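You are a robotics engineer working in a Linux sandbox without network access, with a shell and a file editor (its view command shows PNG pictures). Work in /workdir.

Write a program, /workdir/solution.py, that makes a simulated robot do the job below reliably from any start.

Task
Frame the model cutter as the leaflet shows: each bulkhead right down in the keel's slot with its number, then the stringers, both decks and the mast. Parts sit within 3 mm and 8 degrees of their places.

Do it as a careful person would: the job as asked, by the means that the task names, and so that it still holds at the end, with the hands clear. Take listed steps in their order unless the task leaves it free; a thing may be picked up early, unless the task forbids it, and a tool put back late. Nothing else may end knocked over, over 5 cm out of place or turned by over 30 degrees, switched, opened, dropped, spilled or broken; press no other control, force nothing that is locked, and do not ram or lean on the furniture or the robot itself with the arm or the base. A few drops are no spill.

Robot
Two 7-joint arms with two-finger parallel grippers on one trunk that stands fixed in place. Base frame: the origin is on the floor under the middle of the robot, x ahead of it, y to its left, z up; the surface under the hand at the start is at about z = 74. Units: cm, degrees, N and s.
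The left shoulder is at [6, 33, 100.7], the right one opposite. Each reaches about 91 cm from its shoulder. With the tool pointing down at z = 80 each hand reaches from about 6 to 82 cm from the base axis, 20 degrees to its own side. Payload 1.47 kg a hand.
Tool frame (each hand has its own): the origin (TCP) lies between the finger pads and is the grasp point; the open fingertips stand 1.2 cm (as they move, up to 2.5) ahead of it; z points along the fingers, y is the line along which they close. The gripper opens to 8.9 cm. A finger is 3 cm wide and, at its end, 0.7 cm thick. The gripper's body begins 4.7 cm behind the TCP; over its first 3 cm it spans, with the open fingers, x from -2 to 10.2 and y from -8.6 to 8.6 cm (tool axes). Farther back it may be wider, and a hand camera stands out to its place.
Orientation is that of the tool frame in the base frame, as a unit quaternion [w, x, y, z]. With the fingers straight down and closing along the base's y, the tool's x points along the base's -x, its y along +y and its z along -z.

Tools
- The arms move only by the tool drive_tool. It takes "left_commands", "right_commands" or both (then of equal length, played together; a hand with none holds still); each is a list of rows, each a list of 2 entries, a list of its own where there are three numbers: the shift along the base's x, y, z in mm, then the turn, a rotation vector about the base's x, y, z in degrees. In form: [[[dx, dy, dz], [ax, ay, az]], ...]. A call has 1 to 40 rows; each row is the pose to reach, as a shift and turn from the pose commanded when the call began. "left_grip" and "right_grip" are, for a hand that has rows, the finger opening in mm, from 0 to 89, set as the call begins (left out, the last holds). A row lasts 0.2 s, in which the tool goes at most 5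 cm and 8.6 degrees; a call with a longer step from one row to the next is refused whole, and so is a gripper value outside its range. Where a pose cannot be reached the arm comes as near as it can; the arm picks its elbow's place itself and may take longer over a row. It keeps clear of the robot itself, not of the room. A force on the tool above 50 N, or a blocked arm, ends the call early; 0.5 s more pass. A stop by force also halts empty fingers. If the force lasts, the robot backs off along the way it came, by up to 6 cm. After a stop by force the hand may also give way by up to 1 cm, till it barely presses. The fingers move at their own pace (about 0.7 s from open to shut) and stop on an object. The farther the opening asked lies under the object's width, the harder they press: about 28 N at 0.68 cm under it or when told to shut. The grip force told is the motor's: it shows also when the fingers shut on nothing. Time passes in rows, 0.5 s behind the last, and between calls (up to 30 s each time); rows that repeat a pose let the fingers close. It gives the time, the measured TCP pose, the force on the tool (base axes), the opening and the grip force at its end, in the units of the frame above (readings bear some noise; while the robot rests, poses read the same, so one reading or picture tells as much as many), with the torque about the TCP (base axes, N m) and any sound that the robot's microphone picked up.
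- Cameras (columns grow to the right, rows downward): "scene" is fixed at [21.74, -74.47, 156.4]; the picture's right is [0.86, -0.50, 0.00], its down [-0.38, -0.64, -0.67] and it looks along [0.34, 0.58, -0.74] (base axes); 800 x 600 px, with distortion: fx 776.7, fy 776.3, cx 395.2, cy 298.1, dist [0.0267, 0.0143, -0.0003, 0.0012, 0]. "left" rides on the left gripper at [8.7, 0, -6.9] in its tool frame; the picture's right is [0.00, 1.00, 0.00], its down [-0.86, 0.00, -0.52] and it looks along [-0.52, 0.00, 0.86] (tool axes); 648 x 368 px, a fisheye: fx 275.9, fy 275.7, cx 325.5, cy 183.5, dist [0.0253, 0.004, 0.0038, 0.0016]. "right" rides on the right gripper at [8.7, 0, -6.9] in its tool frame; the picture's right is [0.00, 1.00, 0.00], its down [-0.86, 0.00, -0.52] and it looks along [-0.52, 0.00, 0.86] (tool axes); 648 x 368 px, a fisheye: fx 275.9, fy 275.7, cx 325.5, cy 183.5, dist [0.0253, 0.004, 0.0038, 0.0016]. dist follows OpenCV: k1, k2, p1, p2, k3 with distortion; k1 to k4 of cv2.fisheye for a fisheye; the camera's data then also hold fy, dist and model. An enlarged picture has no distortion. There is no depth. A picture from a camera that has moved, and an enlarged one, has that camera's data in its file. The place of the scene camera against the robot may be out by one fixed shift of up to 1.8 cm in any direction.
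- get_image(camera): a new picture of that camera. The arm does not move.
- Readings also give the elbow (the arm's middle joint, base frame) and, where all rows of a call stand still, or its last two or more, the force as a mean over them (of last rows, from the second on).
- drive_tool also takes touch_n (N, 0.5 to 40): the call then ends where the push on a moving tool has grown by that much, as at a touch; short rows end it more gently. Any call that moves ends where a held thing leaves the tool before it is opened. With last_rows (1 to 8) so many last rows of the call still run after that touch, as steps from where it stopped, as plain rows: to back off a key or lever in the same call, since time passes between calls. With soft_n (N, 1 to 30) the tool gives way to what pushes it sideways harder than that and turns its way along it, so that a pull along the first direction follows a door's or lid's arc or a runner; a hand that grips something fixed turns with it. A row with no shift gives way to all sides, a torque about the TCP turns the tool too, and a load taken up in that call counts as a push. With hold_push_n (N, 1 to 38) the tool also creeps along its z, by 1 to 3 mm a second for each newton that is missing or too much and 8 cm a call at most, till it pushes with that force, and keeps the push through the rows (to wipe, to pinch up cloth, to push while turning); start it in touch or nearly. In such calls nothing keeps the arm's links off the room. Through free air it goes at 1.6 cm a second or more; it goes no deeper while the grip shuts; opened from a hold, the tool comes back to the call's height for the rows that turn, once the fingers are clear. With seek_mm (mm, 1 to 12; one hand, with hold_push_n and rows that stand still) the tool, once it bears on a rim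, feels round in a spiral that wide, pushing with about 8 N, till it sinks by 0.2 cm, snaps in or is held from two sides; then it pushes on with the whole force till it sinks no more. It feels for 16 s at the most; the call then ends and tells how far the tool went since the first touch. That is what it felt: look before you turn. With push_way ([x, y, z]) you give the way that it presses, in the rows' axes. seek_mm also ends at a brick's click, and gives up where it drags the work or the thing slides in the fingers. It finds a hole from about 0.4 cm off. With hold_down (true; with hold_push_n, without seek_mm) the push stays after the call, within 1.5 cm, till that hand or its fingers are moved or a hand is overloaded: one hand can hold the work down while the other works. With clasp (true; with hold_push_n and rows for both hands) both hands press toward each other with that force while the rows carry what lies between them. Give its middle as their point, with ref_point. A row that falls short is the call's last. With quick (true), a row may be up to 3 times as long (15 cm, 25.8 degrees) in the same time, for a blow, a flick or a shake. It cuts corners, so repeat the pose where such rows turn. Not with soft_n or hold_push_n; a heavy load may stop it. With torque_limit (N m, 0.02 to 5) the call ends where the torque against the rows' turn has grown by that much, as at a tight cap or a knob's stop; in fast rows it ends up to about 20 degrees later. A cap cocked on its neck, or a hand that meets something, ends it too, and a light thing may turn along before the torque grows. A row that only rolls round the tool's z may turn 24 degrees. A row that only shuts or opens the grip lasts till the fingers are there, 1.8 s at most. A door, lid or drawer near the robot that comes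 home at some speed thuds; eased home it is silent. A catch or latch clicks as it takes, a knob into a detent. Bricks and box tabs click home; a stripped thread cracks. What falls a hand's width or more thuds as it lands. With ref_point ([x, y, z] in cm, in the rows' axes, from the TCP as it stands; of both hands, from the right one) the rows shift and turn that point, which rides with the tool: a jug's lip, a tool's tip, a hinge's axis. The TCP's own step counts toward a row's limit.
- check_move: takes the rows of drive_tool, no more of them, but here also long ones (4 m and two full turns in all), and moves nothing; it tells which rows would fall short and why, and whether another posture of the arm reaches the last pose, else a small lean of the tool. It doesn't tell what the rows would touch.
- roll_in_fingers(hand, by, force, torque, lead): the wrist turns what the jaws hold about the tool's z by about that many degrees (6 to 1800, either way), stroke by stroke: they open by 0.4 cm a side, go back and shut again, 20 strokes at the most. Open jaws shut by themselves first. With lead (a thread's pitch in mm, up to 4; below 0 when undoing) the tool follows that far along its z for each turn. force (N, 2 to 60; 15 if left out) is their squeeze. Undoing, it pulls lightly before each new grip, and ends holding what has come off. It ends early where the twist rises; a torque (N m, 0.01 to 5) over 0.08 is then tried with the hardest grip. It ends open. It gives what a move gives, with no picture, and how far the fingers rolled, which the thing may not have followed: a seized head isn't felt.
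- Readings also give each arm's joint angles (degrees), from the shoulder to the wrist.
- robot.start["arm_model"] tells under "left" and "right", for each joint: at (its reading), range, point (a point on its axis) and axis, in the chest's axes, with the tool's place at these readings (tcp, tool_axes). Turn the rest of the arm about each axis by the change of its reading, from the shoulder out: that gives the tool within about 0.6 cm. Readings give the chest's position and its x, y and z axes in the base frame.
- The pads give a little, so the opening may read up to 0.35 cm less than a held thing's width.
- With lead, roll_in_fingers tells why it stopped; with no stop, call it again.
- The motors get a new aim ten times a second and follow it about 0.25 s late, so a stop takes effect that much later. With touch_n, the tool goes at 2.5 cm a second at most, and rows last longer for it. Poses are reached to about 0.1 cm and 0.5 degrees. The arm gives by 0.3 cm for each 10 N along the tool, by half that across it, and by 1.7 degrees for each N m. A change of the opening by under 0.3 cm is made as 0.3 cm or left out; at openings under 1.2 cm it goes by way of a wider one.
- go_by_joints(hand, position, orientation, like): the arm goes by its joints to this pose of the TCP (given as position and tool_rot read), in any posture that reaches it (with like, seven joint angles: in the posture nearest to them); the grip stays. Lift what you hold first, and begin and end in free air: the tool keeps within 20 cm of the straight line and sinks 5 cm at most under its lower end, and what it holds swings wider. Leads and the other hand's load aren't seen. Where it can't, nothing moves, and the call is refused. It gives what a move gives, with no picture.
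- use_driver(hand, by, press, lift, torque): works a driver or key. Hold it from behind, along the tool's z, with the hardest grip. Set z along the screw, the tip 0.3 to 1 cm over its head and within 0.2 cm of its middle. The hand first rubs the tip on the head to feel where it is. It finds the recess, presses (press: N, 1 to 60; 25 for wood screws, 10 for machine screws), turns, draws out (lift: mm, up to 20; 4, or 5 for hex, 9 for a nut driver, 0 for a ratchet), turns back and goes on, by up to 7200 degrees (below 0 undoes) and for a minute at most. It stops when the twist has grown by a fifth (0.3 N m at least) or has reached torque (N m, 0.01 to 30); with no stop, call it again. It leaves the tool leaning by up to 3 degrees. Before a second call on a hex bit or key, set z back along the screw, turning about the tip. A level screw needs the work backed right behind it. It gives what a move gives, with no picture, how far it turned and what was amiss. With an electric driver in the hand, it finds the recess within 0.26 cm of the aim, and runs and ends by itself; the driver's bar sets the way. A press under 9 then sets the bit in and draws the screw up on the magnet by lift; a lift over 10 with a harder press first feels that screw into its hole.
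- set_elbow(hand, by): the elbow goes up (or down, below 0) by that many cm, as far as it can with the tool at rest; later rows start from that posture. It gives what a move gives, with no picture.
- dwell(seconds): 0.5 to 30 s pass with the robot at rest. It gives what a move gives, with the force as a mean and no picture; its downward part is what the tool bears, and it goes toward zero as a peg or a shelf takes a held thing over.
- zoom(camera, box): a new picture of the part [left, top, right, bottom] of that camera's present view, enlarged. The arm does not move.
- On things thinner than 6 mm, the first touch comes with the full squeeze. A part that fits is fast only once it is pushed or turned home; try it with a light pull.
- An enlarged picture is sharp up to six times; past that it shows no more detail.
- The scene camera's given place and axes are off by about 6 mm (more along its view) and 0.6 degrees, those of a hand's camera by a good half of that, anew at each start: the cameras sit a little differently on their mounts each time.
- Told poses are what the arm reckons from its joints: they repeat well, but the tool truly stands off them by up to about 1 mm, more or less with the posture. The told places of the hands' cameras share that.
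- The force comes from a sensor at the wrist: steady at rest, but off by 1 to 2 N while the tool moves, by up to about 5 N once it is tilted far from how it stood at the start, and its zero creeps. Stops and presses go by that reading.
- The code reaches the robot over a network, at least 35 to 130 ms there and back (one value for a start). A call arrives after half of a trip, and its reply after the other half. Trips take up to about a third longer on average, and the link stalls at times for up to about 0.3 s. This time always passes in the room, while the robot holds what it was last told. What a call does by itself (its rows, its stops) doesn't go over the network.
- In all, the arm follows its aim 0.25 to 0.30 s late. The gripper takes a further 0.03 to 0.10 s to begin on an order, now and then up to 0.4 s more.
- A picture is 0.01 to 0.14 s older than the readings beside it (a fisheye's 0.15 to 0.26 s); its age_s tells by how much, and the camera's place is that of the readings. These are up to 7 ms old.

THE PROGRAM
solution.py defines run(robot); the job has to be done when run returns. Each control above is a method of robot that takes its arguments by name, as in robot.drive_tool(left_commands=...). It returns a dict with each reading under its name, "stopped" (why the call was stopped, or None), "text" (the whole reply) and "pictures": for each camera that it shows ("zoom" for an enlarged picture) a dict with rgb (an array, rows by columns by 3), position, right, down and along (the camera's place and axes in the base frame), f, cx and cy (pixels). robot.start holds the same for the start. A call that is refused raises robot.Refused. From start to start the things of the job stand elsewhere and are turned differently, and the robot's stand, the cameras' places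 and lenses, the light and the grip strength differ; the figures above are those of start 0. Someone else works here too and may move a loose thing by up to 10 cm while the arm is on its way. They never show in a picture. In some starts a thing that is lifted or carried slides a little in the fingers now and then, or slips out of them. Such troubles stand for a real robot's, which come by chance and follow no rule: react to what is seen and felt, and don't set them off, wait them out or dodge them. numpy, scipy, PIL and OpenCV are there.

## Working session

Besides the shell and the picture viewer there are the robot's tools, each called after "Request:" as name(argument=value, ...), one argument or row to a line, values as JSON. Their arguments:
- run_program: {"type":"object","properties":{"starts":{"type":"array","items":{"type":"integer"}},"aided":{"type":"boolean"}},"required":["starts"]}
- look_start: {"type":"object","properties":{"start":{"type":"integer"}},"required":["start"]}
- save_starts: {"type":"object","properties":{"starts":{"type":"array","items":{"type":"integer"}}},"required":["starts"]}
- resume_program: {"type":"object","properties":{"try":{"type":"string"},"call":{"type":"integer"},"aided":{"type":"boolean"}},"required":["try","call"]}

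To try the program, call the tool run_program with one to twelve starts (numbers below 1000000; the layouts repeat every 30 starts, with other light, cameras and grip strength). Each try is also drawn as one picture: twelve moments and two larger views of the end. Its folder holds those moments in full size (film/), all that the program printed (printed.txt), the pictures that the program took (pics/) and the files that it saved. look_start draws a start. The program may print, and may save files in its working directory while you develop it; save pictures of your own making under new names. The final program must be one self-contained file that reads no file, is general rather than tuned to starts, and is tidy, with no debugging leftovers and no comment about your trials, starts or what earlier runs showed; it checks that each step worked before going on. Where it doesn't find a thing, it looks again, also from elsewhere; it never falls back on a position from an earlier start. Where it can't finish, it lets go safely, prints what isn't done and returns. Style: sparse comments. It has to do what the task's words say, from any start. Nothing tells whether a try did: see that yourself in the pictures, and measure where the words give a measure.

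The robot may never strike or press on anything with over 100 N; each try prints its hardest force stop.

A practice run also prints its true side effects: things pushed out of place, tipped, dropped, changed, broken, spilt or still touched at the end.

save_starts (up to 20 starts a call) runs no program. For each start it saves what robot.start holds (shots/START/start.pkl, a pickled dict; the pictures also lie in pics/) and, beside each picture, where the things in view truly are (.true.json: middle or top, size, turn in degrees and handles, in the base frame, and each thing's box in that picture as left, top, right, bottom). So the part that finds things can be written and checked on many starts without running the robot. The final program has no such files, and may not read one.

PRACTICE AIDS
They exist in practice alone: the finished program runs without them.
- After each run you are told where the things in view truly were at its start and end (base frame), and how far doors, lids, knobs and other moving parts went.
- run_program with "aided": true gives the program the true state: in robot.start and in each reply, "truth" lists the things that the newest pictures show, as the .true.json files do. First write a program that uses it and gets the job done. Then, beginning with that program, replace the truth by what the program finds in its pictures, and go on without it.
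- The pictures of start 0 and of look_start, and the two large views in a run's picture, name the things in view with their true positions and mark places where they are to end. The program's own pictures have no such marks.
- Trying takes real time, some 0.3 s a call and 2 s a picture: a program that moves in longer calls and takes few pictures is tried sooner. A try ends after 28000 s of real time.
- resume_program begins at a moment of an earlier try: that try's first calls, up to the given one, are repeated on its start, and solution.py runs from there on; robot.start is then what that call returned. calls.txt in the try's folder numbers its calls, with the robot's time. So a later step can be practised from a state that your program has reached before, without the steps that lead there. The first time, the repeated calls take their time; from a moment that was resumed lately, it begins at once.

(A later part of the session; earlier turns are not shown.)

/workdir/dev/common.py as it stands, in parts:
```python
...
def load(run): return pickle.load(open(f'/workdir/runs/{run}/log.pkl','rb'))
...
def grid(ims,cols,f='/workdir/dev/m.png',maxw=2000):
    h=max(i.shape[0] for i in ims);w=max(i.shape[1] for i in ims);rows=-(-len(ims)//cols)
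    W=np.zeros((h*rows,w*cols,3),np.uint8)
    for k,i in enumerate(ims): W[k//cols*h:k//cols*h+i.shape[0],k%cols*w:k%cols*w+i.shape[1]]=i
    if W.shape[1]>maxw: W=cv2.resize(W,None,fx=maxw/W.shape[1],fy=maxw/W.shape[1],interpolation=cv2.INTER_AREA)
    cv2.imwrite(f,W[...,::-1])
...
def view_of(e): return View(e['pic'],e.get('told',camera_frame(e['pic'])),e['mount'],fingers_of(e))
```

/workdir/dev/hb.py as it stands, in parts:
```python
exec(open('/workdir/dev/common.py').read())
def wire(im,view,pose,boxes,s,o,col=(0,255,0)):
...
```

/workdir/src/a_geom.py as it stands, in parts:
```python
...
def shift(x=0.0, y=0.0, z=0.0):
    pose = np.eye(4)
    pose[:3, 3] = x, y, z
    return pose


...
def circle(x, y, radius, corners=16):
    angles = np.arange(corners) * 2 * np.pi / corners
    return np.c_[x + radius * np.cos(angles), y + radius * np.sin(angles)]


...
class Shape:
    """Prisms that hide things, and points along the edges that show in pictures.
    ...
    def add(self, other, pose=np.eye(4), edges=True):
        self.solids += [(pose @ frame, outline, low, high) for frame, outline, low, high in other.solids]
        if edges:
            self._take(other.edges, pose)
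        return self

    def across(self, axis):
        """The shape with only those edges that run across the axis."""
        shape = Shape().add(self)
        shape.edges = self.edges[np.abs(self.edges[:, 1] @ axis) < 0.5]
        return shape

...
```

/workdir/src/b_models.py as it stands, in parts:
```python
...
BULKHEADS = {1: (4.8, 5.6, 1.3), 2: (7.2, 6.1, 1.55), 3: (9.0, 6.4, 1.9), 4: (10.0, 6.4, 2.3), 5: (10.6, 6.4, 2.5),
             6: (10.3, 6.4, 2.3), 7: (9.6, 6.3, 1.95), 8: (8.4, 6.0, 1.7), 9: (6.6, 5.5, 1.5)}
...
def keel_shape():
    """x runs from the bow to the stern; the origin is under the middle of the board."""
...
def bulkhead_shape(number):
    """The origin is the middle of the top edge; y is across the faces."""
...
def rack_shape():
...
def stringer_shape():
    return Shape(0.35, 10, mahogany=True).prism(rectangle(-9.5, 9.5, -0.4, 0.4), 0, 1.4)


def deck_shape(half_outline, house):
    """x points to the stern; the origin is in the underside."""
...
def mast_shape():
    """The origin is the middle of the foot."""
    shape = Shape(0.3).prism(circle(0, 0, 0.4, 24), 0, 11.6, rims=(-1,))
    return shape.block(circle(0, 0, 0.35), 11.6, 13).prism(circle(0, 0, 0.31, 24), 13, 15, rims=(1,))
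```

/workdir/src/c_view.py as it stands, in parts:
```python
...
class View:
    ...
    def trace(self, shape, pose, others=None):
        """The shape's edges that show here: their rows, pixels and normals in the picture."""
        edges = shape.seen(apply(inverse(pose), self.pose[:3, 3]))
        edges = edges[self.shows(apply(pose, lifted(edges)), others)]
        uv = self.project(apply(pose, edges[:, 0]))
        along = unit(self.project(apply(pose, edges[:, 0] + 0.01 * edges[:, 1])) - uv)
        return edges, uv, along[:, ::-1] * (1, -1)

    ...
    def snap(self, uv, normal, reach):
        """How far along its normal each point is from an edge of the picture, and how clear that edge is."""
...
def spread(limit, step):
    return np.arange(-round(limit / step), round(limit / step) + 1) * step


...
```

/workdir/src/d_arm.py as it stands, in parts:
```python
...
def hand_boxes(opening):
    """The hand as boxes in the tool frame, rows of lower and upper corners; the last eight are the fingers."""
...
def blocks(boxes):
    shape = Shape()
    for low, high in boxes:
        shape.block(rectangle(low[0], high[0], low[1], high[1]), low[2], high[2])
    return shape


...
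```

View /workdir/dev/m.png

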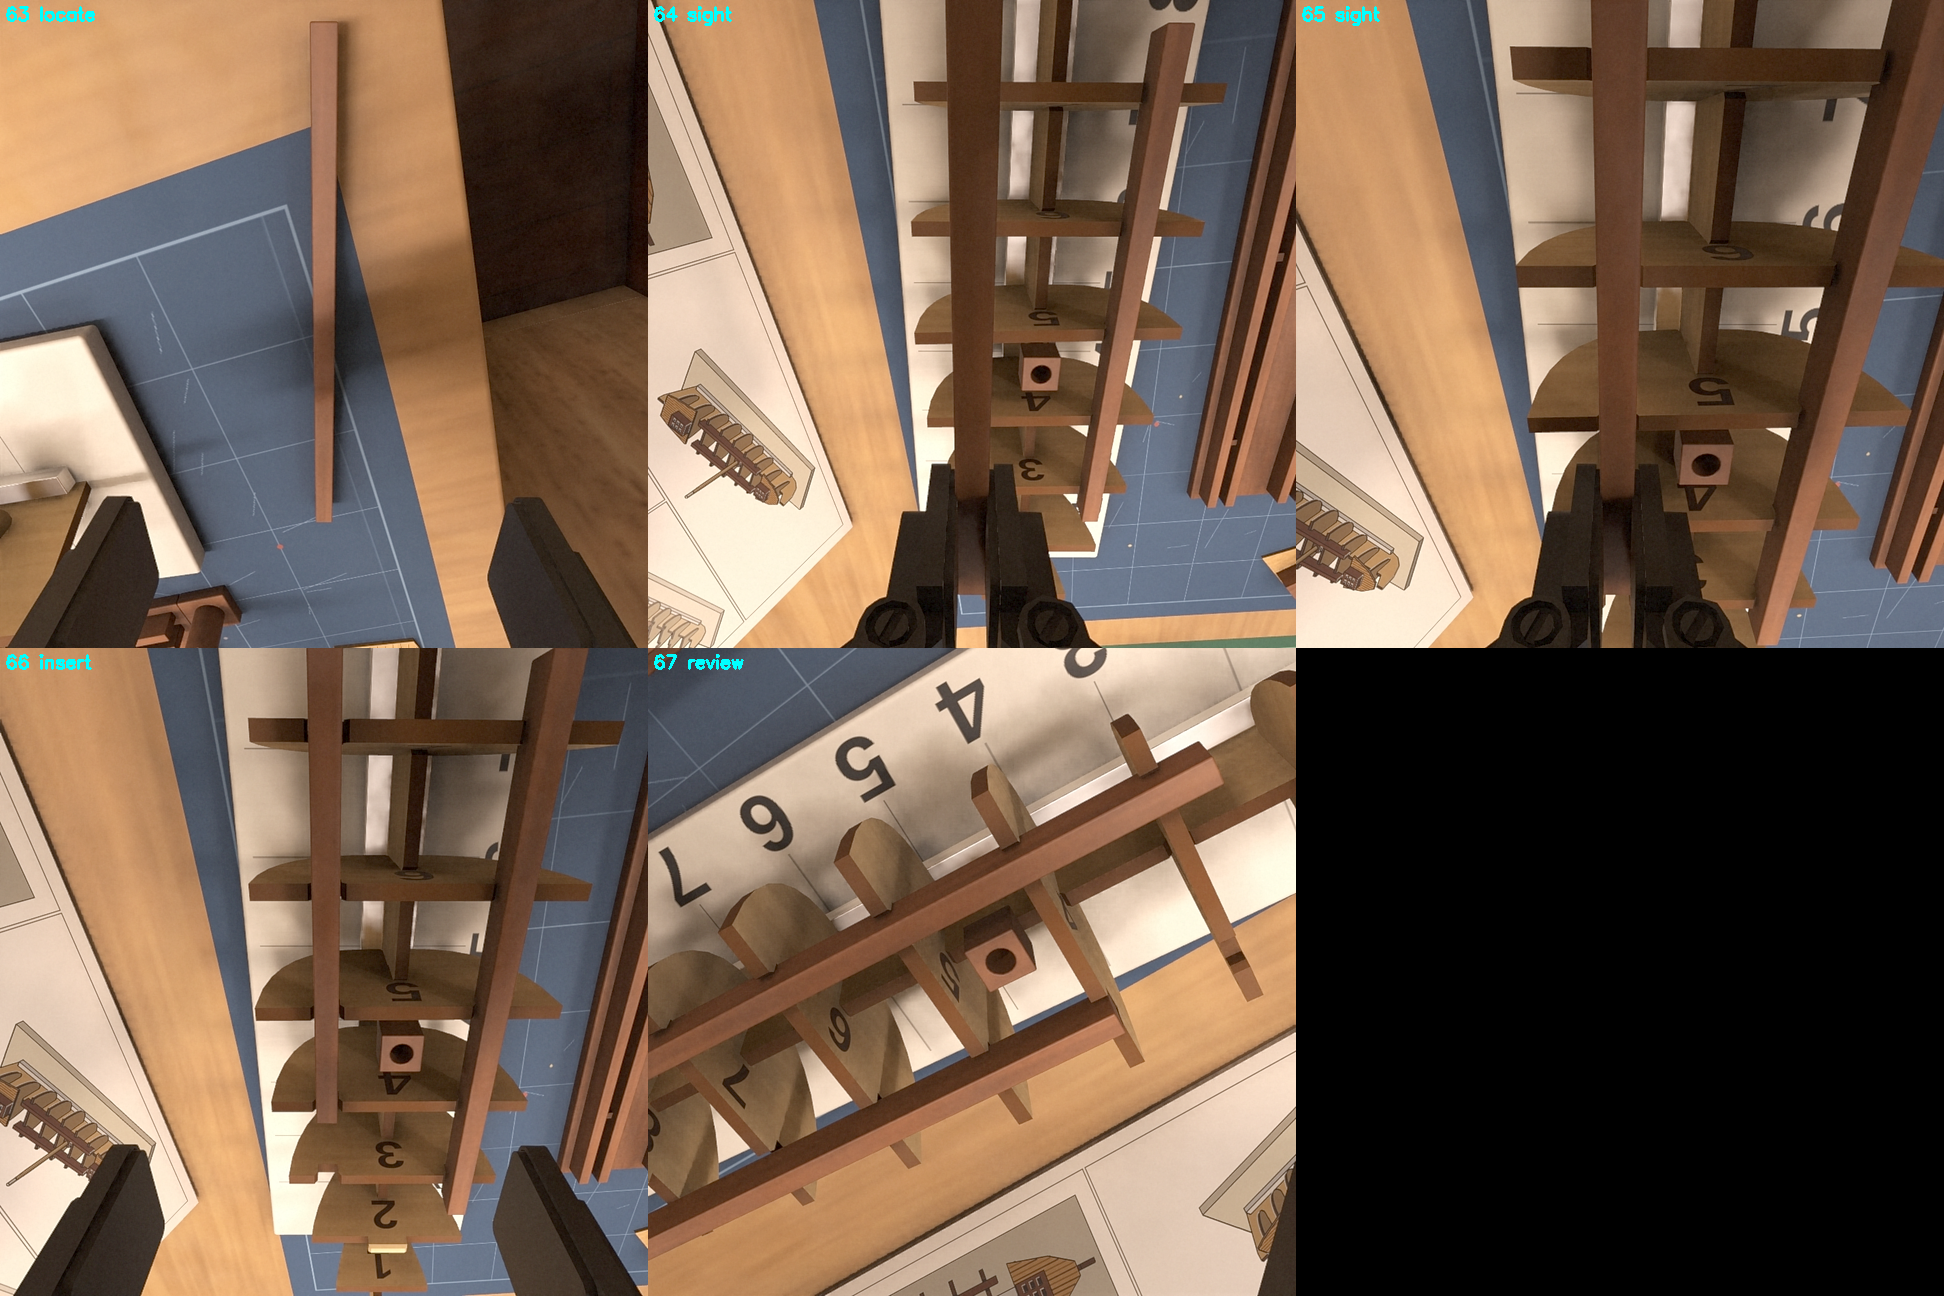

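```bash
cd /workdir; cat dev/common.py; sed -n 120,255p src/a_geom.py
```

```text
import pickle,sys,os,time,glob
for f in sorted(glob.glob('/workdir/src/[a-z]_*.py')): exec(compile(open(f).read(),f,'exec'))
np.set_printoptions(precision=3,suppress=True,linewidth=170)
def load(run): return pickle.load(open(f'/workdir/runs/{run}/log.pkl','rb'))
def draw(view,shape,pose,others=None,s=1.5,im=None,crop=None):
    if im is None: im=cv2.resize((255*(view.rgb/255)**.7).astype(np.uint8),None,fx=s,fy=s,interpolation=cv2.INTER_CUBIC)
    e,uv,n=view.trace(shape,pose,others); off,w=view.snap(uv,n,2)
    for p,o,ww in zip(uv,off,w):
        c=(0,255,0) if abs(o)<1 and ww>.3 else (255,0,0)
        cv2.circle(im,tuple((((p+.5)*s-.5)*16).astype(int)),12,c,-1,cv2.LINE_AA,4)
    return im
def grid(ims,cols,f='/workdir/dev/m.png',maxw=2000):
    h=max(i.shape[0] for i in ims);w=max(i.shape[1] for i in ims);rows=-(-len(ims)//cols)
    W=np.zeros((h*rows,w*cols,3),np.uint8)
    for k,i in enumerate(ims): W[k//cols*h:k//cols*h+i.shape[0],k%cols*w:k%cols*w+i.shape[1]]=i
    if W.shape[1]>maxw: W=cv2.resize(W,None,fx=maxw/W.shape[1],fy=maxw/W.shape[1],interpolation=cv2.INTER_AREA)
    cv2.imwrite(f,W[...,::-1])
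def ortho(view,frame,ra,rb,s=60):
    ga=np.arange(ra[0],ra[1],1/s); gb=np.arange(rb[1],rb[0],-1/s)
    P=np.stack(np.broadcast_arrays(ga[None],gb[:,None],0.),-1)
    uv=view.project(apply(frame,P)).astype(np.float32)
    return cv2.remap(view.rgb,uv,None,cv2.INTER_CUBIC),view.covers(uv,1)
def ruled(im,ra,rb,s,step=1.):
    im=(255*(np.clip(im,0,255)/255.)**.7).astype(np.uint8); ov=im.copy()
    for x in np.arange(np.ceil(ra[0]),ra[1],step):
        a=int(round((x-ra[0])*s)); cv2.line(ov,(a,0),(a,im.shape[0]),(0,255,255),1)
        for i in (im,ov): cv2.putText(i,f'{x:g}',(a+2,12),0,.4,(255,255,0))
    for y in np.arange(np.ceil(rb[0]),rb[1],step):
        a=int(round((rb[1]-y)*s)); cv2.line(ov,(0,a),(im.shape[1],a),(0,255,255),1)
        for i in (im,ov): cv2.putText(i,f'{y:g}',(2,a-2),0,.4,(255,255,0))
    return cv2.addWeighted(im,.7,ov,.3,0)
def shape_fit(views,poses,build,q,keys,reach=2,rounds=2,verbose=True):
    """Refines the parameters of a shape, the views and poses held fixed."""
    q=dict(q)
    for _ in range(rounds):
        s=build(q); counts=[]
        orig=Shape._edge
        def rec(self,a,b,f,g,w=1):
            r=orig(self,a,b,f,g,w); counts.append(len(r)); return r
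        Shape._edge=rec; s=build(q); Shape._edge=orig
        def again(qq):
            it=iter(counts)
            def fixed(self,a,b,f,g,w=1):
                n=next(it); rows=np.empty((n,4,3)); rows[:,0]=a+(np.arange(n)[:,None]+.5)/n*(b-a); rows[:,1:]=unit(b-a),f,g; return rows
            Shape._edge=fixed; r=build(qq); Shape._edge=orig; return r.edges[:,0]
        P0=s.edges[:,0]; D=np.stack([(again({**q,k:q[k]+1e-3})-P0)/1e-3 for k in keys],-1)
        idx={tuple(r.ravel().round(6)):i for i,r in enumerate(s.edges)}
        F=[]
        for v,T in zip(views,poses):
            e,uv,n=v.trace(s,T); off,w=v.snap(uv,n,reach)
            F.append((np.array([idx[tuple(r.ravel().round(6))] for r in e],int),n,(uv*n).sum(1)+off,w))
        def res(x):
            P=P0+D@x
            return np.concatenate([(v.project(apply(T,P[i]))*n).sum(1)-t for v,T,(i,n,t,w) in zip(views,poses,F)]),np.concatenate([f[3] for f in F])
        x=solve(res,np.zeros(len(keys)),np.full(len(keys),.3),reach/2)
        for k,d in zip(keys,x): q[k]+=d
    if verbose: print({k:round(float(q[k]),3) for k in keys})
    return q
def calib(views,shape,pose,mount,reaches=(12,8,4,2),prior=None):
    prior=vec(2,2,.01,.01,.01,3, .5,.5,.5,.6,.6,.6) if prior is None else prior
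    x=np.zeros(12); m0=mount.copy()
    for reach in reaches:
        mount[:]=m0@twist(x[6:]); F=[pairs(v,shape,pose@twist(x[:6]),None,reach) for v in views]
        def res(x):
            mount[:]=m0@twist(x[6:]); T=pose@twist(x[:6])
            return np.concatenate([(v.project(apply(T,p))*n).sum(1)-t for v,(p,n,t,w) in zip(views,F)]),np.concatenate([f[3] for f in F])
        x=solve(res,x,prior,reach/2)
    mount[:]=m0@twist(x[6:])
    return pose@twist(x[:6])
def show(T): return np.r_[T[:3,3],rotvec(T)]
import json
def truth(s):
    T={}
    for c in ('scene','left','right'):
        for t in json.load(open(f'/workdir/shots/{s%30}/pics/000_{c}.true.json'))['things']: T[(t['name'],tuple(t['centre']))]=t
    return list(T.values())
def fingers_of(e):
    f=Shape()
    for low,high in hand_boxes(e['opening'])[2:]: f.block(rectangle(low[0]-.1,high[0]+.1,low[1]-.06,high[1]+.06),low[2],high[2]+.1)
    return Shape().add(f,e['tool'])
def view_of(e): return View(e['pic'],e.get('told',camera_frame(e['pic'])),e['mount'],fingers_of(e))


def rectangle(x0, x1, y0, y1):
    return [(x0, y0), (x1, y0), (x1, y1), (x0, y1)]


def circle(x, y, radius, corners=16):
    angles = np.arange(corners) * 2 * np.pi / corners
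    return np.c_[x + radius * np.cos(angles), y + radius * np.sin(angles)]


def mirrored(half):
    return list(half) + [(-x, y) for x, y in reversed(list(half))]


def anticlockwise(outline):
    a = np.array(outline, float)
    b = np.roll(a, -1, axis=0)
    return a if np.sum(a[:, 0] * b[:, 1] - a[:, 1] * b[:, 0]) > 0 else a[::-1]


class Shape:
    """Prisms that hide things, and points along the edges that show in pictures.

    A row of `edges` holds a point, the edge's direction and the normals of its two faces.
    """

    def __init__(self, spacing=0.2, least=1, mahogany=False):
        self.spacing, self.least, self.mahogany = spacing, least, mahogany
        self.edges = np.zeros((0, 4, 3))
        self.solids = []

    def _edge(self, a, b, first, second, weight=1):
        count = max(self.least, round(weight * np.linalg.norm(b - a) / self.spacing))
        rows = np.empty((count, 4, 3))
        rows[:, 0] = a + (np.arange(count)[:, None] + 0.5) / count * (b - a)
        rows[:, 1:] = unit(b - a), first, second
        return rows

    def _take(self, rows, pose):
        rows = rows @ pose[:3, :3].T
        rows[:, 0] += pose[:3, 3]
        self.edges = np.concatenate([self.edges, rows])

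    def prism(self, outline, low, high, plane="xy", rims=(-1, 1), sides=1):
        outline = anticlockwise(outline)
        self.solids.append((PLANES[plane], outline, low, high))
        a = np.c_[outline, np.zeros(len(outline))]
        b = np.roll(a, -1, axis=0)
        out = np.cross(unit(b - a), Z)
        rows = [np.zeros((0, 4, 3))]
        for k in range(len(a)):
            for side in rims:
                level = Z * (high if side > 0 else low)
                rows.append(self._edge(a[k] + level, b[k] + level, side * Z, out[k]))
            if sides:
                rows.append(self._edge(a[k] + Z * low, a[k] + Z * high, out[k - 1], out[k], sides))
        self._take(np.concatenate(rows), PLANES[plane])
        return self

    def block(self, outline, low, high, plane="xy"):
        return self.prism(outline, low, high, plane, rims=(), sides=0)

    def mark(self, outline, pose):
        """An outline drawn on the face whose frame is `pose`."""
        a = np.c_[outline, np.zeros(len(outline))]
        self._take(np.concatenate([self._edge(p, q, Z, Z) for p, q in zip(a, np.roll(a, -1, axis=0))]), pose)
        return self

    def add(self, other, pose=np.eye(4), edges=True):
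        self.solids += [(pose @ frame, outline, low, high) for frame, outline, low, high in other.solids]
        if edges:
            self._take(other.edges, pose)
        return self

    def across(self, axis):
        """The shape with only those edges that run across the axis."""
        shape = Shape().add(self)
        shape.edges = self.edges[np.abs(self.edges[:, 1] @ axis) < 0.5]
        return shape

    def corners(self):
        return np.concatenate([apply(frame, np.c_[outline, np.full(len(outline), level)])
                               for frame, outline, low, high in self.solids for level in (low, high)])

    def surface(self, spacing=0.45):
        """Points all over the solids."""
        points = []
        for frame, outline, low, high in self.solids:
            rim = np.concatenate([np.linspace(a, b, int(np.linalg.norm(b - a) / spacing) + 1, endpoint=False)
                                  for a, b in zip(outline, np.roll(outline, -1, axis=0))])
            grid = itertools.product(*[np.arange(a, b, spacing) for a, b in zip(outline.min(0), outline.max(0))])
            face = [point for point in grid if cv2.pointPolygonTest(np.float32(outline), point, False) > 0]
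            layers = [(rim, z) for z in np.linspace(low, high, int((high - low) / spacing) + 2)]
            points += [apply(frame, np.c_[layer, np.full(len(layer), z)])
                       for layer, z in layers + [(face, low), (face, high)] if len(layer)]
        return np.concatenate(points)

    def hides(self, points, eye):
        """Which points cannot be seen from the eye."""
        hidden = np.zeros(len(points), bool)
        for frame, outline, low, high in self.solids:
            back = inverse(frame)
            start = apply(back, points)
            ray = apply(back, eye) - start + 1e-9
            t0 = (np.r_[outline.min(0), low] - start) / ray
            t1 = (np.r_[outline.max(0), high] - start) / ray
            enter = np.maximum(np.minimum(t0, t1).max(1), 0)
            leave = np.minimum(np.maximum(t0, t1).min(1), 1)
            near = np.flatnonzero((enter < leave) & ~hidden)
            if not len(near):
                continue
            a = (start[near] + (enter[near, None] + 1e-6) * ray[near])[:, None, :2]
            d = ((leave - enter)[near, None] * ray[near])[:, None, :2]
            side, to = np.roll(outline, -1, axis=0) - outline, outline - a
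            det = d[..., 0] * side[:, 1] - d[..., 1] * side[:, 0] + 1e-15
            along = (to[..., 0] * side[:, 1] - to[..., 1] * side[:, 0]) / det
            across = (to[..., 0] * d[..., 1] - to[..., 1] * d[..., 0]) / det
            crossed = (across >= 0) & (across < 1) & (along > 0)
            hidden[near] = (crossed.sum(1) % 2 == 1) | (crossed & (along < 1)).any(1)
        return hidden

    def seen(self, eye):
        """The rows of `edges` that show from the eye."""
        edges = self.edges
        ray = unit(eye - edges[:, 0])
        first, second = (ray * edges[:, 2]).sum(1), (ray * edges[:, 3]).sum(1)
        bend = (edges[:, 2] * edges[:, 3]).sum(1)
        rim = first * second <= 0
        crease = (np.minimum(first, second) > 0.13) & ((bend < 0.85) | (bend > 0.99999))
        edges = edges[(rim | crease) & (np.abs((ray * edges[:, 1]).sum(1)) < 0.95)]
        return edges[~self.hides(lifted(edges), eye)]


def lifted(edges):
    return edges[:, 0] + 0.01 * (edges[:, 2] + edges[:, 3])
```

```bash
cd /workdir; cat > dev/sb.py <<'E'
# sb.py cols run:idx ...  stringer outline overlays
exec(open('/workdir/dev/common.py').read())
ims=[]
for a in sys.argv[2:]:
    run,i=a.split(':'); e=load(run)[int(i)]; v=view_of(e)
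    im=np.ascontiguousarray((255*(e['pic']['rgb']/255)**.7).astype(np.uint8))
    P=[(e['part'],(0,255,0))] if 'stringer' in e.get('name','') else [(w[0],(255,255,0)) for k,w in e['world'].items() if 'stringer' in k]
    for T,c in P:
        ed,uv,n=v.trace(stringer_shape(),T); off,w=v.snap(uv,n,2)
        for p,o,ww in zip(uv,off,w): cv2.circle(im,tuple(p.round().astype(int).tolist()),2,c if abs(o)<1 and ww>.3 else (255,0,0),-1)
    cv2.putText(im,a[4:]+' '+e['tag'],(5,20),0,.6,(0,255,255),2); ims.append(im)
grid(ims,int(sys.argv[1]))
E
python dev/sb.py 3 031_start61:63 031_start61:64 031_start61:66 031_start54:78 031_start54:79 031_start54:81 && echo ok
```

```text
ok
```

View /workdir/dev/m.png

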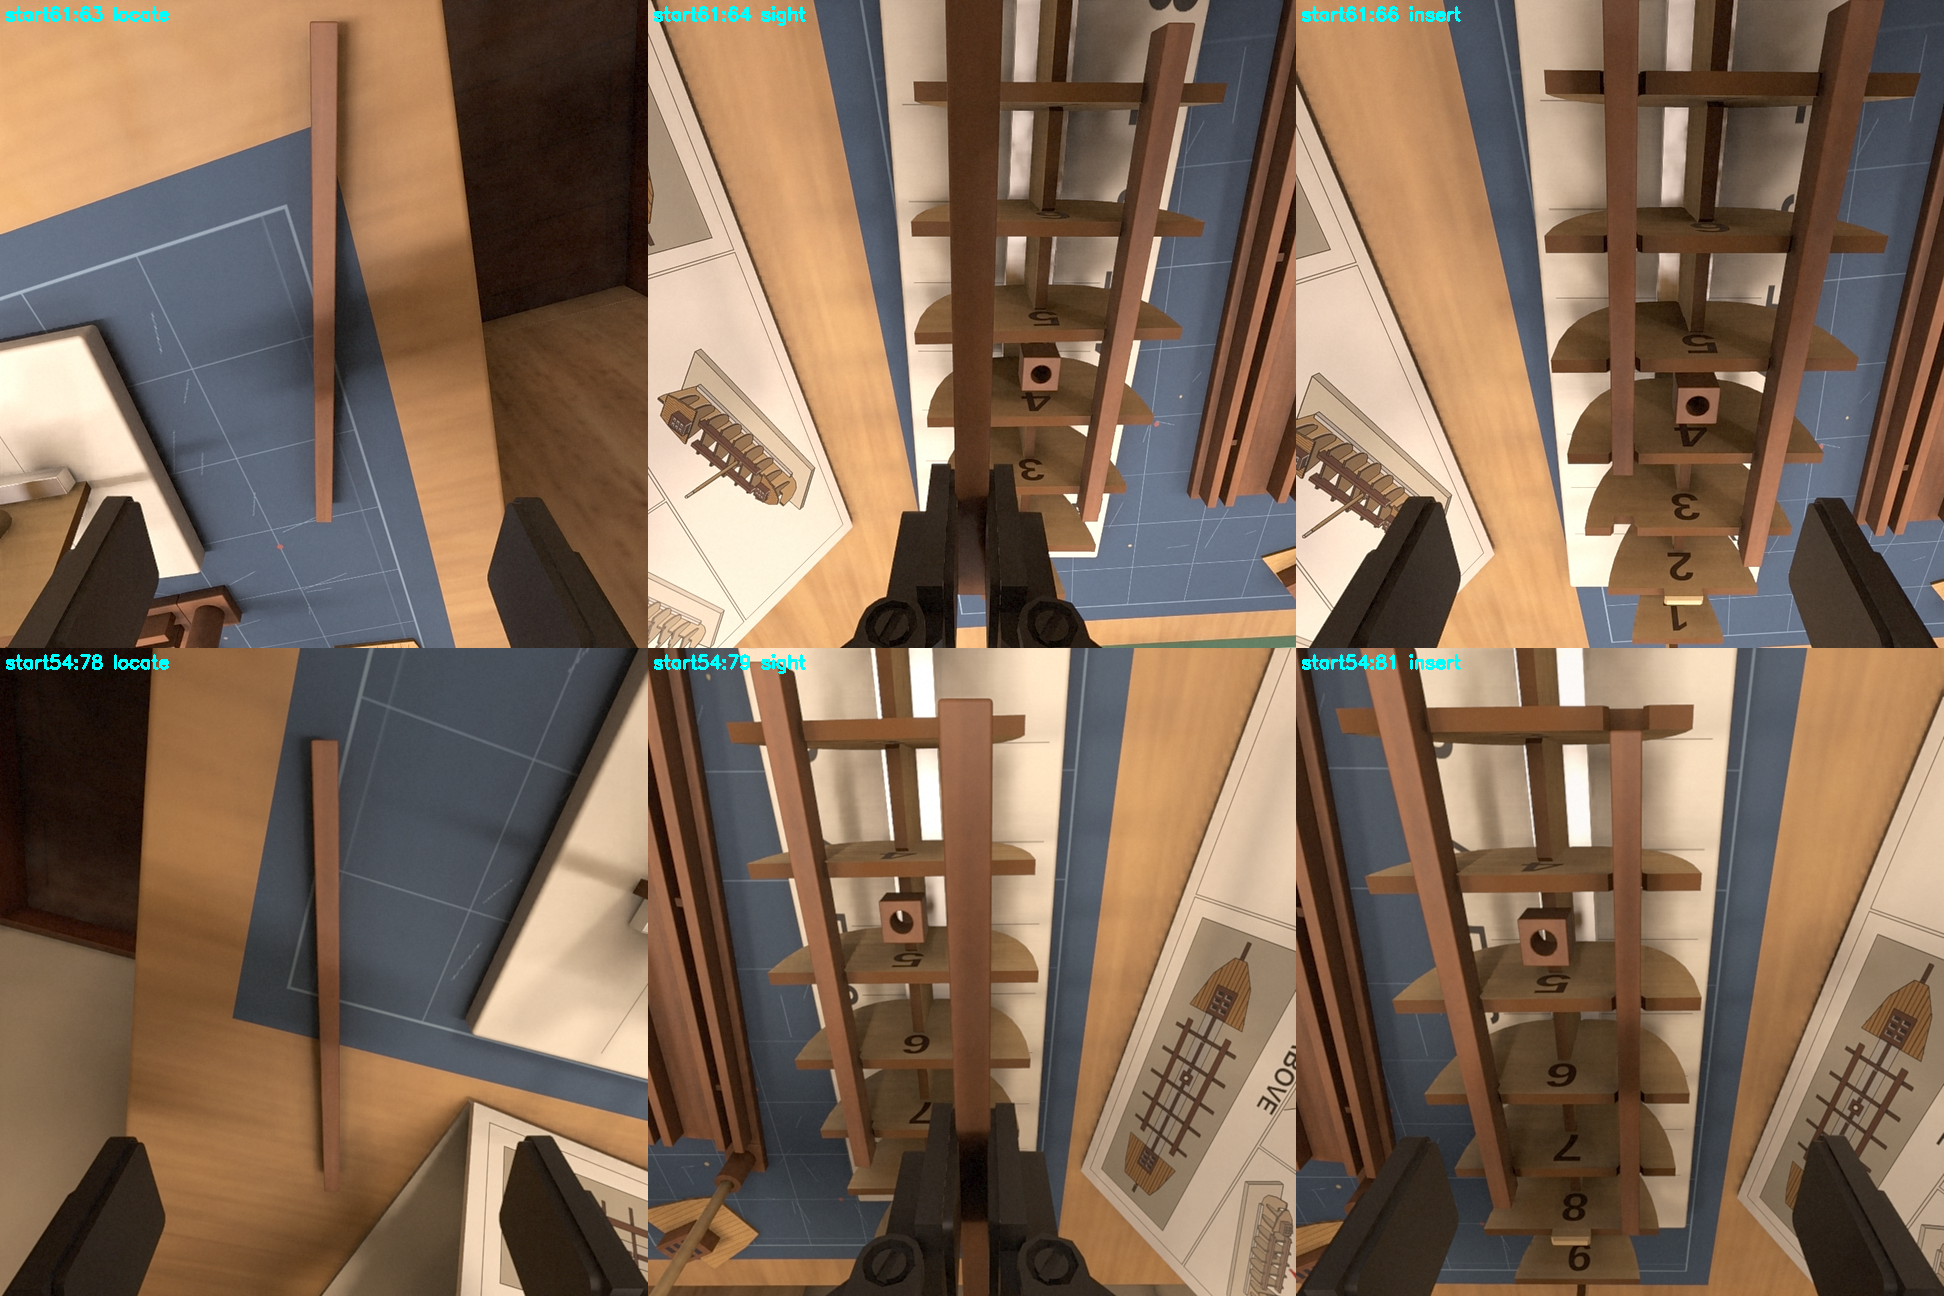

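```bash
cd /workdir; sed -i "s/hand_boxes(e\['opening'\])\[2:\]/hand_boxes(e['opening'])[-8:]/" dev/common.py; python dev/sb.py 3 031_start82:63 031_start82:64 031_start82:75 031_start82:76 031_start82:77 031_start82:78 && echo ok
```

```text
ok
```

View /workdir/dev/m.png

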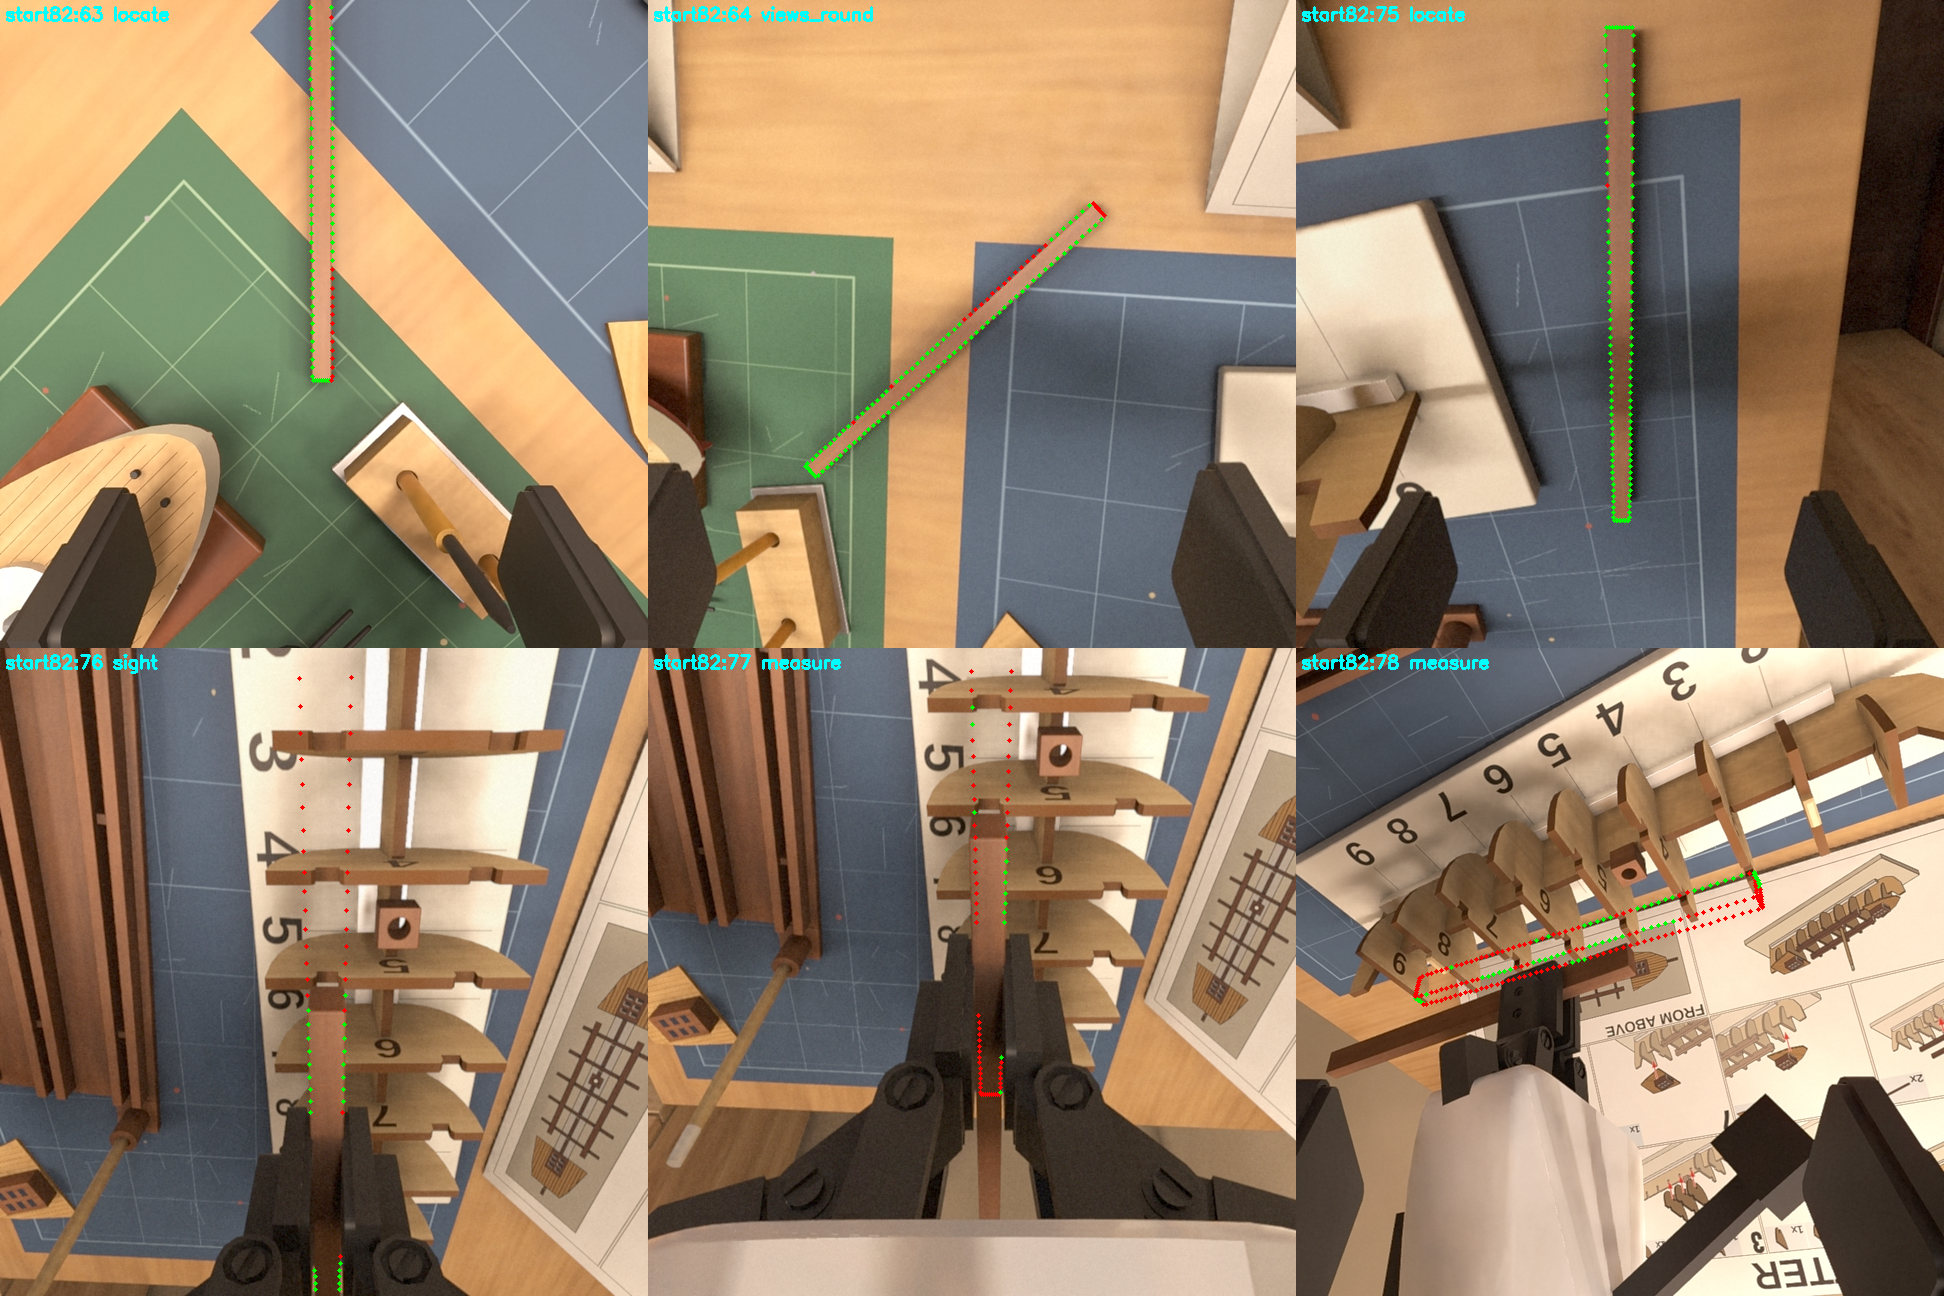

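```bash
cd /workdir; cat > dev/lw.py <<'E'
exec(open('/workdir/dev/common.py').read())
S=[]
for d in sorted(glob.glob('/workdir/runs/0[23][1567]_*')):
    if not os.path.exists(d+'/log.pkl') or d.split('/')[-1][:3] in('021',): continue
    L=pickle.load(open(d+'/log.pkl','rb'))
    for i,e in enumerate(L):
        if 'stringer' in e.get('name','') and e['tag'] in('locate','sight','insert','review','measure','hand_over'): S.append((d.split('/')[-1],i,e))
pickle.dump(S,open('/workdir/dev/rods.pkl','wb'))
from collections import Counter; print(Counter(e['tag'] for *_,e in S))
E
python dev/lw.py; ls -la dev/rods.pkl; cat dev/mock.py | head -60
```

```text
Counter({'sight': 204, 'measure': 112, 'locate': 91, 'review': 78, 'insert': 70, 'hand_over': 12})
-rw-r--r-- 1 agent agent 716415809 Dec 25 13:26 dev/rods.pkl
exec(open('/workdir/dev/common.py').read())
LOG=[{},{}]
VERB=False
def note(*a):
    if VERB: print(*a)
WORDS='one two three four five six seven eight nine'.split()
class Fake:
    class Refused(Exception): pass
    def __init__(s,start): s.start=pickle.load(open(f'/workdir/shots/{start}/start.pkl','rb'))
def set_pose(arm,goal,angles=None,opening=None):
    x,y,z,w=Rotation.from_matrix(goal[:3,:3]).as_quat()
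    arm.readings[arm.side+'_position']=goal[:3,3].copy(); arm.readings[arm.side+'_tool_rot']=[w,x,y,z]; arm.aim=goal
    a=angles if angles is not None else arm.chain.posture(goal)
    if a is not None: arm.readings[arm.side+'_joint angles']=a
    if opening is not None: arm.readings[arm.side+'_gripper_width']=opening
def _move(s,goal,opening=None,**k): set_pose(s,goal,opening=opening)
Arm.move=_move
Arm.swing=lambda s,goal,angles: set_pose(s,goal,angles)
def _grip(s,o): s.readings[s.side+'_gripper_width']=o
Arm.grip=_grip
def world(start):
    b=Builder(Fake(start)); T=truth(start); by=lambda n:[t for t in T if n in t['name']]
    def place(thing,t,holder=None,yaw=0):
        R=turn(Z,t['yaw']+yaw); p=shift(*t['centre'])@R@shift(*-thing.middle); p[2,3]=t['foot_top_z'][0]-thing.corners[:,2].min(); thing.put(p,holder)
    place(b.keel,by('cutter keel')[0])
    at={n:shift(x,y,0.8+BULKHEADS[n][1]) for x,col in zip((-11.8,0,11.8),((6,3,7),(1,9,2),(8,4,5))) for y,n in zip((-4.8,0,4.8),col)}
    if by('bulkhead rack'): place(b.rack,by('bulkhead rack')[0])
    else:
        n=[n for n in at if by('number '+WORDS[n-1])][0]; place(b.bulkheads[n-1],by('number '+WORDS[n-1])[0]); b.rack.put(b.bulkheads[n-1].pose@inverse(at[n]))
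    for n,p in enumerate(b.bulkheads,1): p.put(b.rack.pose@at[n],b.rack)
    b.mast.put(b.rack.pose@SOCKET,b.rack)
    for p,t in zip(b.stringers,by('stringer')): place(p,t)
    for p,n,dy in zip(b.decks,('fore deck','aft deck'),(26,-28)):
        if by(n): place(p,by(n)[0])
        else: p.put(flat(b.rack.pose[0,3],b.rack.pose[1,3]+dy,TABLE,start*50))
    def grasp(arm,part,grip):
        set_pose(arm,part.pose@grip.tool,opening=grip.width); part.holder,part.offset=arm,inverse(grip.tool); part.gripped=part.offset; part.measured=False; b.trail.append(f'{arm.side[0]}{grip.cost:.1f}/{tilt(arm.pose):.0f}'); return True
    def measure(arm,part):
        helper=b.other(arm); ok=b.viewpoint(helper,part.centre,28,sorted(heading(arm.pose[:3,1])+np.arange(0,360,30),key=lambda y:abs(wrap(y-heading(part.centre-helper.shoulder))))[:5],22)
        b.trail.append('m' if ok else 'NOVIEW'); part.in_doubt=False; part.measured=True
    b.ground=cv2.convexHull(np.float32(b.obstacles()[:,:2])); b.corner=b.ground.min((0,1))-(2.5,1.5); b.trail=[]; b.grasp=grasp; b.measure=measure
    b.locate=b.steady=b.sight=b.seated=lambda *a:True
    return b
Arm.look=lambda s,p=None: None
def carry(b,part,n=8):
    b.trail=[]; t=time.time()
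    try:
        for _ in range(n):
            b.advance(part)
            if part.holder is b.keel: break
    except Trouble as e: b.trail.append('FAIL '+str(e))
    return ','.join(b.trail)+(f' {time.time()-t:.0f}s' if time.time()-t>5 else '')
```

```bash
cd /workdir; cat > dev/lw2.py <<'E'
exec(open('/workdir/dev/common.py').read())
S=pickle.load(open('/workdir/dev/rods.pkl','rb'))
shapes={f'bulkhead {n}':bulkhead_shape(n) for n in BULKHEADS}
shapes.update({'first stringer':stringer_shape(),'second stringer':stringer_shape(),'mast':mast_shape(),'keel':keel_shape(),'rack':rack_shape(),
 'fore deck':deck_shape([(-3.7, 0.8), (-1.1, 2.5), (3.7, 3.8)], 1.75),'aft deck':deck_shape([(-3.5, 4.4), (1.3, 3.4), (3.5, 2.6)], -1.55)})
def scen(e):
    s=Shape()
    if e['tag'] in('insert','review'):
        for k,(T,h) in e['world'].items():
            if k!=e['name'] and k!='rack': s.add(shapes[k],T,False)
    if e['tag']=='measure': s.add(blocks(hand_boxes(e['other'][1])),e['other'][0])
    return s
def borne(views,shape,pose,others,within):
    hits=[]
    for view in views:
        _,uv,normal=view.trace(shape,pose,others); offset,weight=view.snap(uv,normal,max(within,2)); hits.append((np.abs(offset)<within)&(weight>.3))
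    return np.concatenate(hits)
sh=stringer_shape(); ends=sh.across(X); R=[]
steps=spread(8,.1)
for run,i,e in S[int(sys.argv[1])::2]:
    v=view_of(e); o=scen(e); out=[]
    for s in steps:
        T=e['part']@shift(s); a=borne([v],sh,T,o,2.5); b=borne([v],ends,T,o,2.5); out.append((a.sum(),len(a),b.sum(),len(b)))
    R.append((run,i,e['tag'],np.array(out)))
pickle.dump(R,open(f'/workdir/dev/lw{sys.argv[1]}.pkl','wb'))
E
(OMP_NUM_THREADS=1 timeout 560 python dev/lw2.py 0 &); time OMP_NUM_THREADS=1 timeout 560 python dev/lw2.py 1; sleep 10; ls dev/lw?.pkl
```

```text
dev/lw0.pkl
dev/lw1.pkl
real	1m41.871s
user	1m40.636s
sys	0m0.612s
```

```bash
cd /workdir; cat > dev/lw3.py <<'E'
import pickle,numpy as np
np.set_printoptions(precision=2,suppress=True,linewidth=200)
R=sorted(pickle.load(open('dev/lw0.pkl','rb'))+pickle.load(open('dev/lw1.pkl','rb')),key=lambda r:r[:2])
steps=np.arange(-80,81)*.1
from collections import Counter,defaultdict
C=defaultdict(Counter); odd=defaultdict(list)
for run,i,tag,o in R:
    m=(o[:,0]-.4*o[:,1])+1.5*(o[:,2]-.4*o[:,3]); near=np.abs(steps)<.25; k=m.argmax(); k0=np.where(near,m,-999).argmax(); margin=m[k]-m[k0]
    e=o[k0]; conf=e[3]>0 and e[2]>=.4*e[3]
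    C[tag][('conf' if conf else 'noend' if e[3]==0 else 'miss', 'far' if margin>5 else 'ok')]+=1
    if margin>3 or (e[3]>0 and not conf): odd[run].append(f'{i}{tag[:3]}:{steps[k]:.1f}+{margin:.0f}({e[2]}/{e[3]})')
for t in C: print(t,dict(C[t]))
for r in odd: print(r,' '.join(odd[r])[:700])
E
python dev/lw3.py
```

```text
locate {('conf', 'ok'): 81, ('miss', 'far'): 9, ('conf', 'far'): 1}
sight {('noend', 'ok'): 44, ('conf', 'ok'): 51, ('noend', 'far'): 92, ('miss', 'far'): 16, ('conf', 'far'): 1}
insert {('conf', 'ok'): 65, ('miss', 'far'): 4, ('conf', 'far'): 1}
review {('conf', 'ok'): 71, ('miss', 'far'): 7}
measure {('conf', 'ok'): 78, ('noend', 'ok'): 1, ('conf', 'far'): 14, ('miss', 'far'): 19}
hand_over {('noend', 'ok'): 3, ('noend', 'far'): 5, ('miss', 'far'): 4}
026_start35 69sig:5.7+7(0/0) 70sig:5.8+10(0/0)
026_start36 71sig:5.7+6(0/0) 72sig:5.2+12(0/0) 75sig:5.6+6(0/0) 76sig:5.5+6(0/0)
026_start40 78sig:5.5+7(0/0) 79sig:5.3+7(0/0) 82sig:5.8+6(0/0) 83sig:5.0+6(0/0)
026_start41 67sig:0.5+5(17/30)
026_start43 68sig:-5.8+4(0/0) 72sig:-5.7+4(0/0) 73sig:-5.7+8(0/0)
026_start45 71sig:-5.9+7(0/0)
026_start47 71sig:-5.7+5(0/0) 72sig:-5.8+7(0/0)
026_start50 74sig:5.4+5(0/0) 77sig:5.8+3(0/0) 78sig:5.0+9(0/0) 81sig:5.7+9(0/0) 82sig:5.7+8(0/0)
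026_start52 69sig:5.6+12(0/0) 73sig:5.7+12(0/0) 77loc:-1.3+17(0/10) 81han:5.9+7(0/0)
026_start56 83sig:-5.4+9(0/0) 86sig:-5.9+7(0/0) 87sig:-5.8+10(0/0) 90sig:-5.9+9(0/0) 91sig:-5.8+10(0/0) 92ins:1.3+8(0/10)
027_start31 67sig:-0.7+26(0/10) 68mea:-3.0+5(10/10) 72ins:-2.1+3(8/10) 75sig:5.7+5(0/0)
027_start34 68sig:5.9+8(0/0) 69sig:5.2+11(0/0) 72sig:5.9+7(0/0) 73sig:5.9+5(0/0)
027_start46 79sig:-5.2+9(0/0) 82sig:-5.3+11(0/0) 83sig:-5.4+9(0/0) 90sig:-5.5+11(0/0) 93sig:-5.9+11(0/0) 94sig:-5.9+10(0/0)
027_start49 66sig:5.3+5(0/0) 69sig:5.1+6(0/0) 70sig:5.9+7(0/0) 73sig:5.9+5(0/0) 74sig:5.9+6(0/0)
027_start51 63sig:-5.1+9(0/0) 66sig:-5.1+7(0/0) 67sig:-5.3+10(0/0)
027_start53 78sig:5.0+7(0/0) 81sig:5.7+5(0/0) 85sig:5.7+5(0/0) 86sig:5.6+7(0/0)
027_start58 95sig:5.2+8(0/0) 101sig:2.5+4(0/0) 102sig:5.8+4(0/0)
027_start59 65sig:5.3+8(0/0) 68sig:5.5+7(0/0) 69sig:5.6+8(0/0) 72sig:-5.9+9(0/0) 73sig:-5.9+11(0/0)
027_start76 75sig:-5.2+6(0/0) 78sig:-5.4+11(0/0) 79sig:-5.3+9(0/0) 82sig:5.9+8(0/0) 83sig:5.9+10(0/0)
027_start80 73sig:0.9+3(9/10) 76sig:-5.8+5(0/0) 77sig:-5.8+12(0/0)
031_start106 64sig:-5.4+8(0/0) 67sig:-5.3+7(0/0) 68sig:-5.2+3(0/0) 71sig:-5.9+9(0/0) 72sig:-5.9+10(0/0)
031_start30 73sig:0.9+7(28/50)
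031_start33 66sig:-5.8+8(0/0) 67sig:-5.7+10(0/0) 70sig:1.0+26(0/10) 71mea:1.3+5(8/10)
031_start38 66sig:-4.2+20(0/0) 67mea:7.7+25(0/9) 69mea:-7.9+36(0/10) 70mea:6.6+82(0/55) 71sig:-6.9+29(0/10) 72sig:-4.6+32(0/10) 73ins:-7.0+43(10/20) 81sig:5.2+8(0/0) 84sig:4.9+9(0/0) 85sig:5.8+7(0/0) 92sig:5.9+9(0/0) 95sig:5.8+8(0/0) 96sig:5.8+11(0/0)
031_start39 64sig:5.3+6(0/0) 67sig:5.2+6(0/0) 68sig:5.3+10(0/0) 71sig:-5.8+5(0/0) 72sig:-5.8+12(0/0) 73ins:1.4+9(0/10)
031_start48 64mea:0.7+6(7/9) 66sig:-5.5+8(0/0) 70sig:5.8+8(0/0) 71sig:5.5+7(0/0)
031_start54 78loc:-1.8+34(0/10) 79sig:-1.8+14(0/0) 80sig:5.9+6(0/0) 81ins:-1.8+34(0/10) 82rev:-1.8+105(0/40) 83rev:-1.8+80(0/20) 187rev:-1.8+103(0/40) 188rev:-1.9+75(0/20)
031_start61 64sig:3.7+14(0/0) 65sig:5.6+7(0/0) 66ins:5.1+26(0/10) 67rev:5.2+82(0/29) 165rev:3.9+85(1/40) 166rev:4.5+58(0/20)
031_start64 67sig:-5.4+8(0/0) 70sig:-5.0+8(0/0) 71sig:-5.1+8(0/0)
031_start67 74sig:5.4+4(0/0) 77sig:5.8+4(0/0) 78sig:5.8+6(0/0) 81sig:-5.9+6(0/0) 82sig:-5.6+6(0/0)
031_start82 76sig:6.9+53(0/0) 77mea:6.9+34(0/10) 78mea:-7.7+9(28/60) 79mea:7.2+61(0/10) 80mea:7.3+47(20/42) 81han:7.2+59(0/0) 82loc:7.1+69(0/10) 83sig:6.6+23(0/9) 84mea:7.5+22(0/8) 85mea:7.5+34(19/22) 86sig:7.4+20(0/8) 87sig:7.5+21(0/8) 88mea:7.9+22(0/8) 89mea:7.8+34(18/23) 90sig:7.7+24(0/9) 91sig:7.8+24(0/9) 92mea:6.4+23(0/8) 93mea:6.4+5(31/37) 94han:6.4+25(0/9) 95loc:6.4+90(2/20) 96mea:6.0+36(0/19) 97mea:6.2+48(9/27) 98han:6.0+24(0/8) 99loc:6.0+82(0/20) 100sig:6.1+58(0/0) 101mea:3.7+21(0/10) 102mea:2.9+22(20/40) 103mea:5.2+60(0/10) 104mea:5.2+43(18/41) 105han:5.2+48(0/0) 106loc:5.2+58(0/10) 107sig:4.8+9(0/9) 108mea:2.8+8(0/8) 109mea:4.4+22(17/20) 110han:-2.2+13(0/8) 111loc:4.4+60(3/20) 112sig:3.9+25(0
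```

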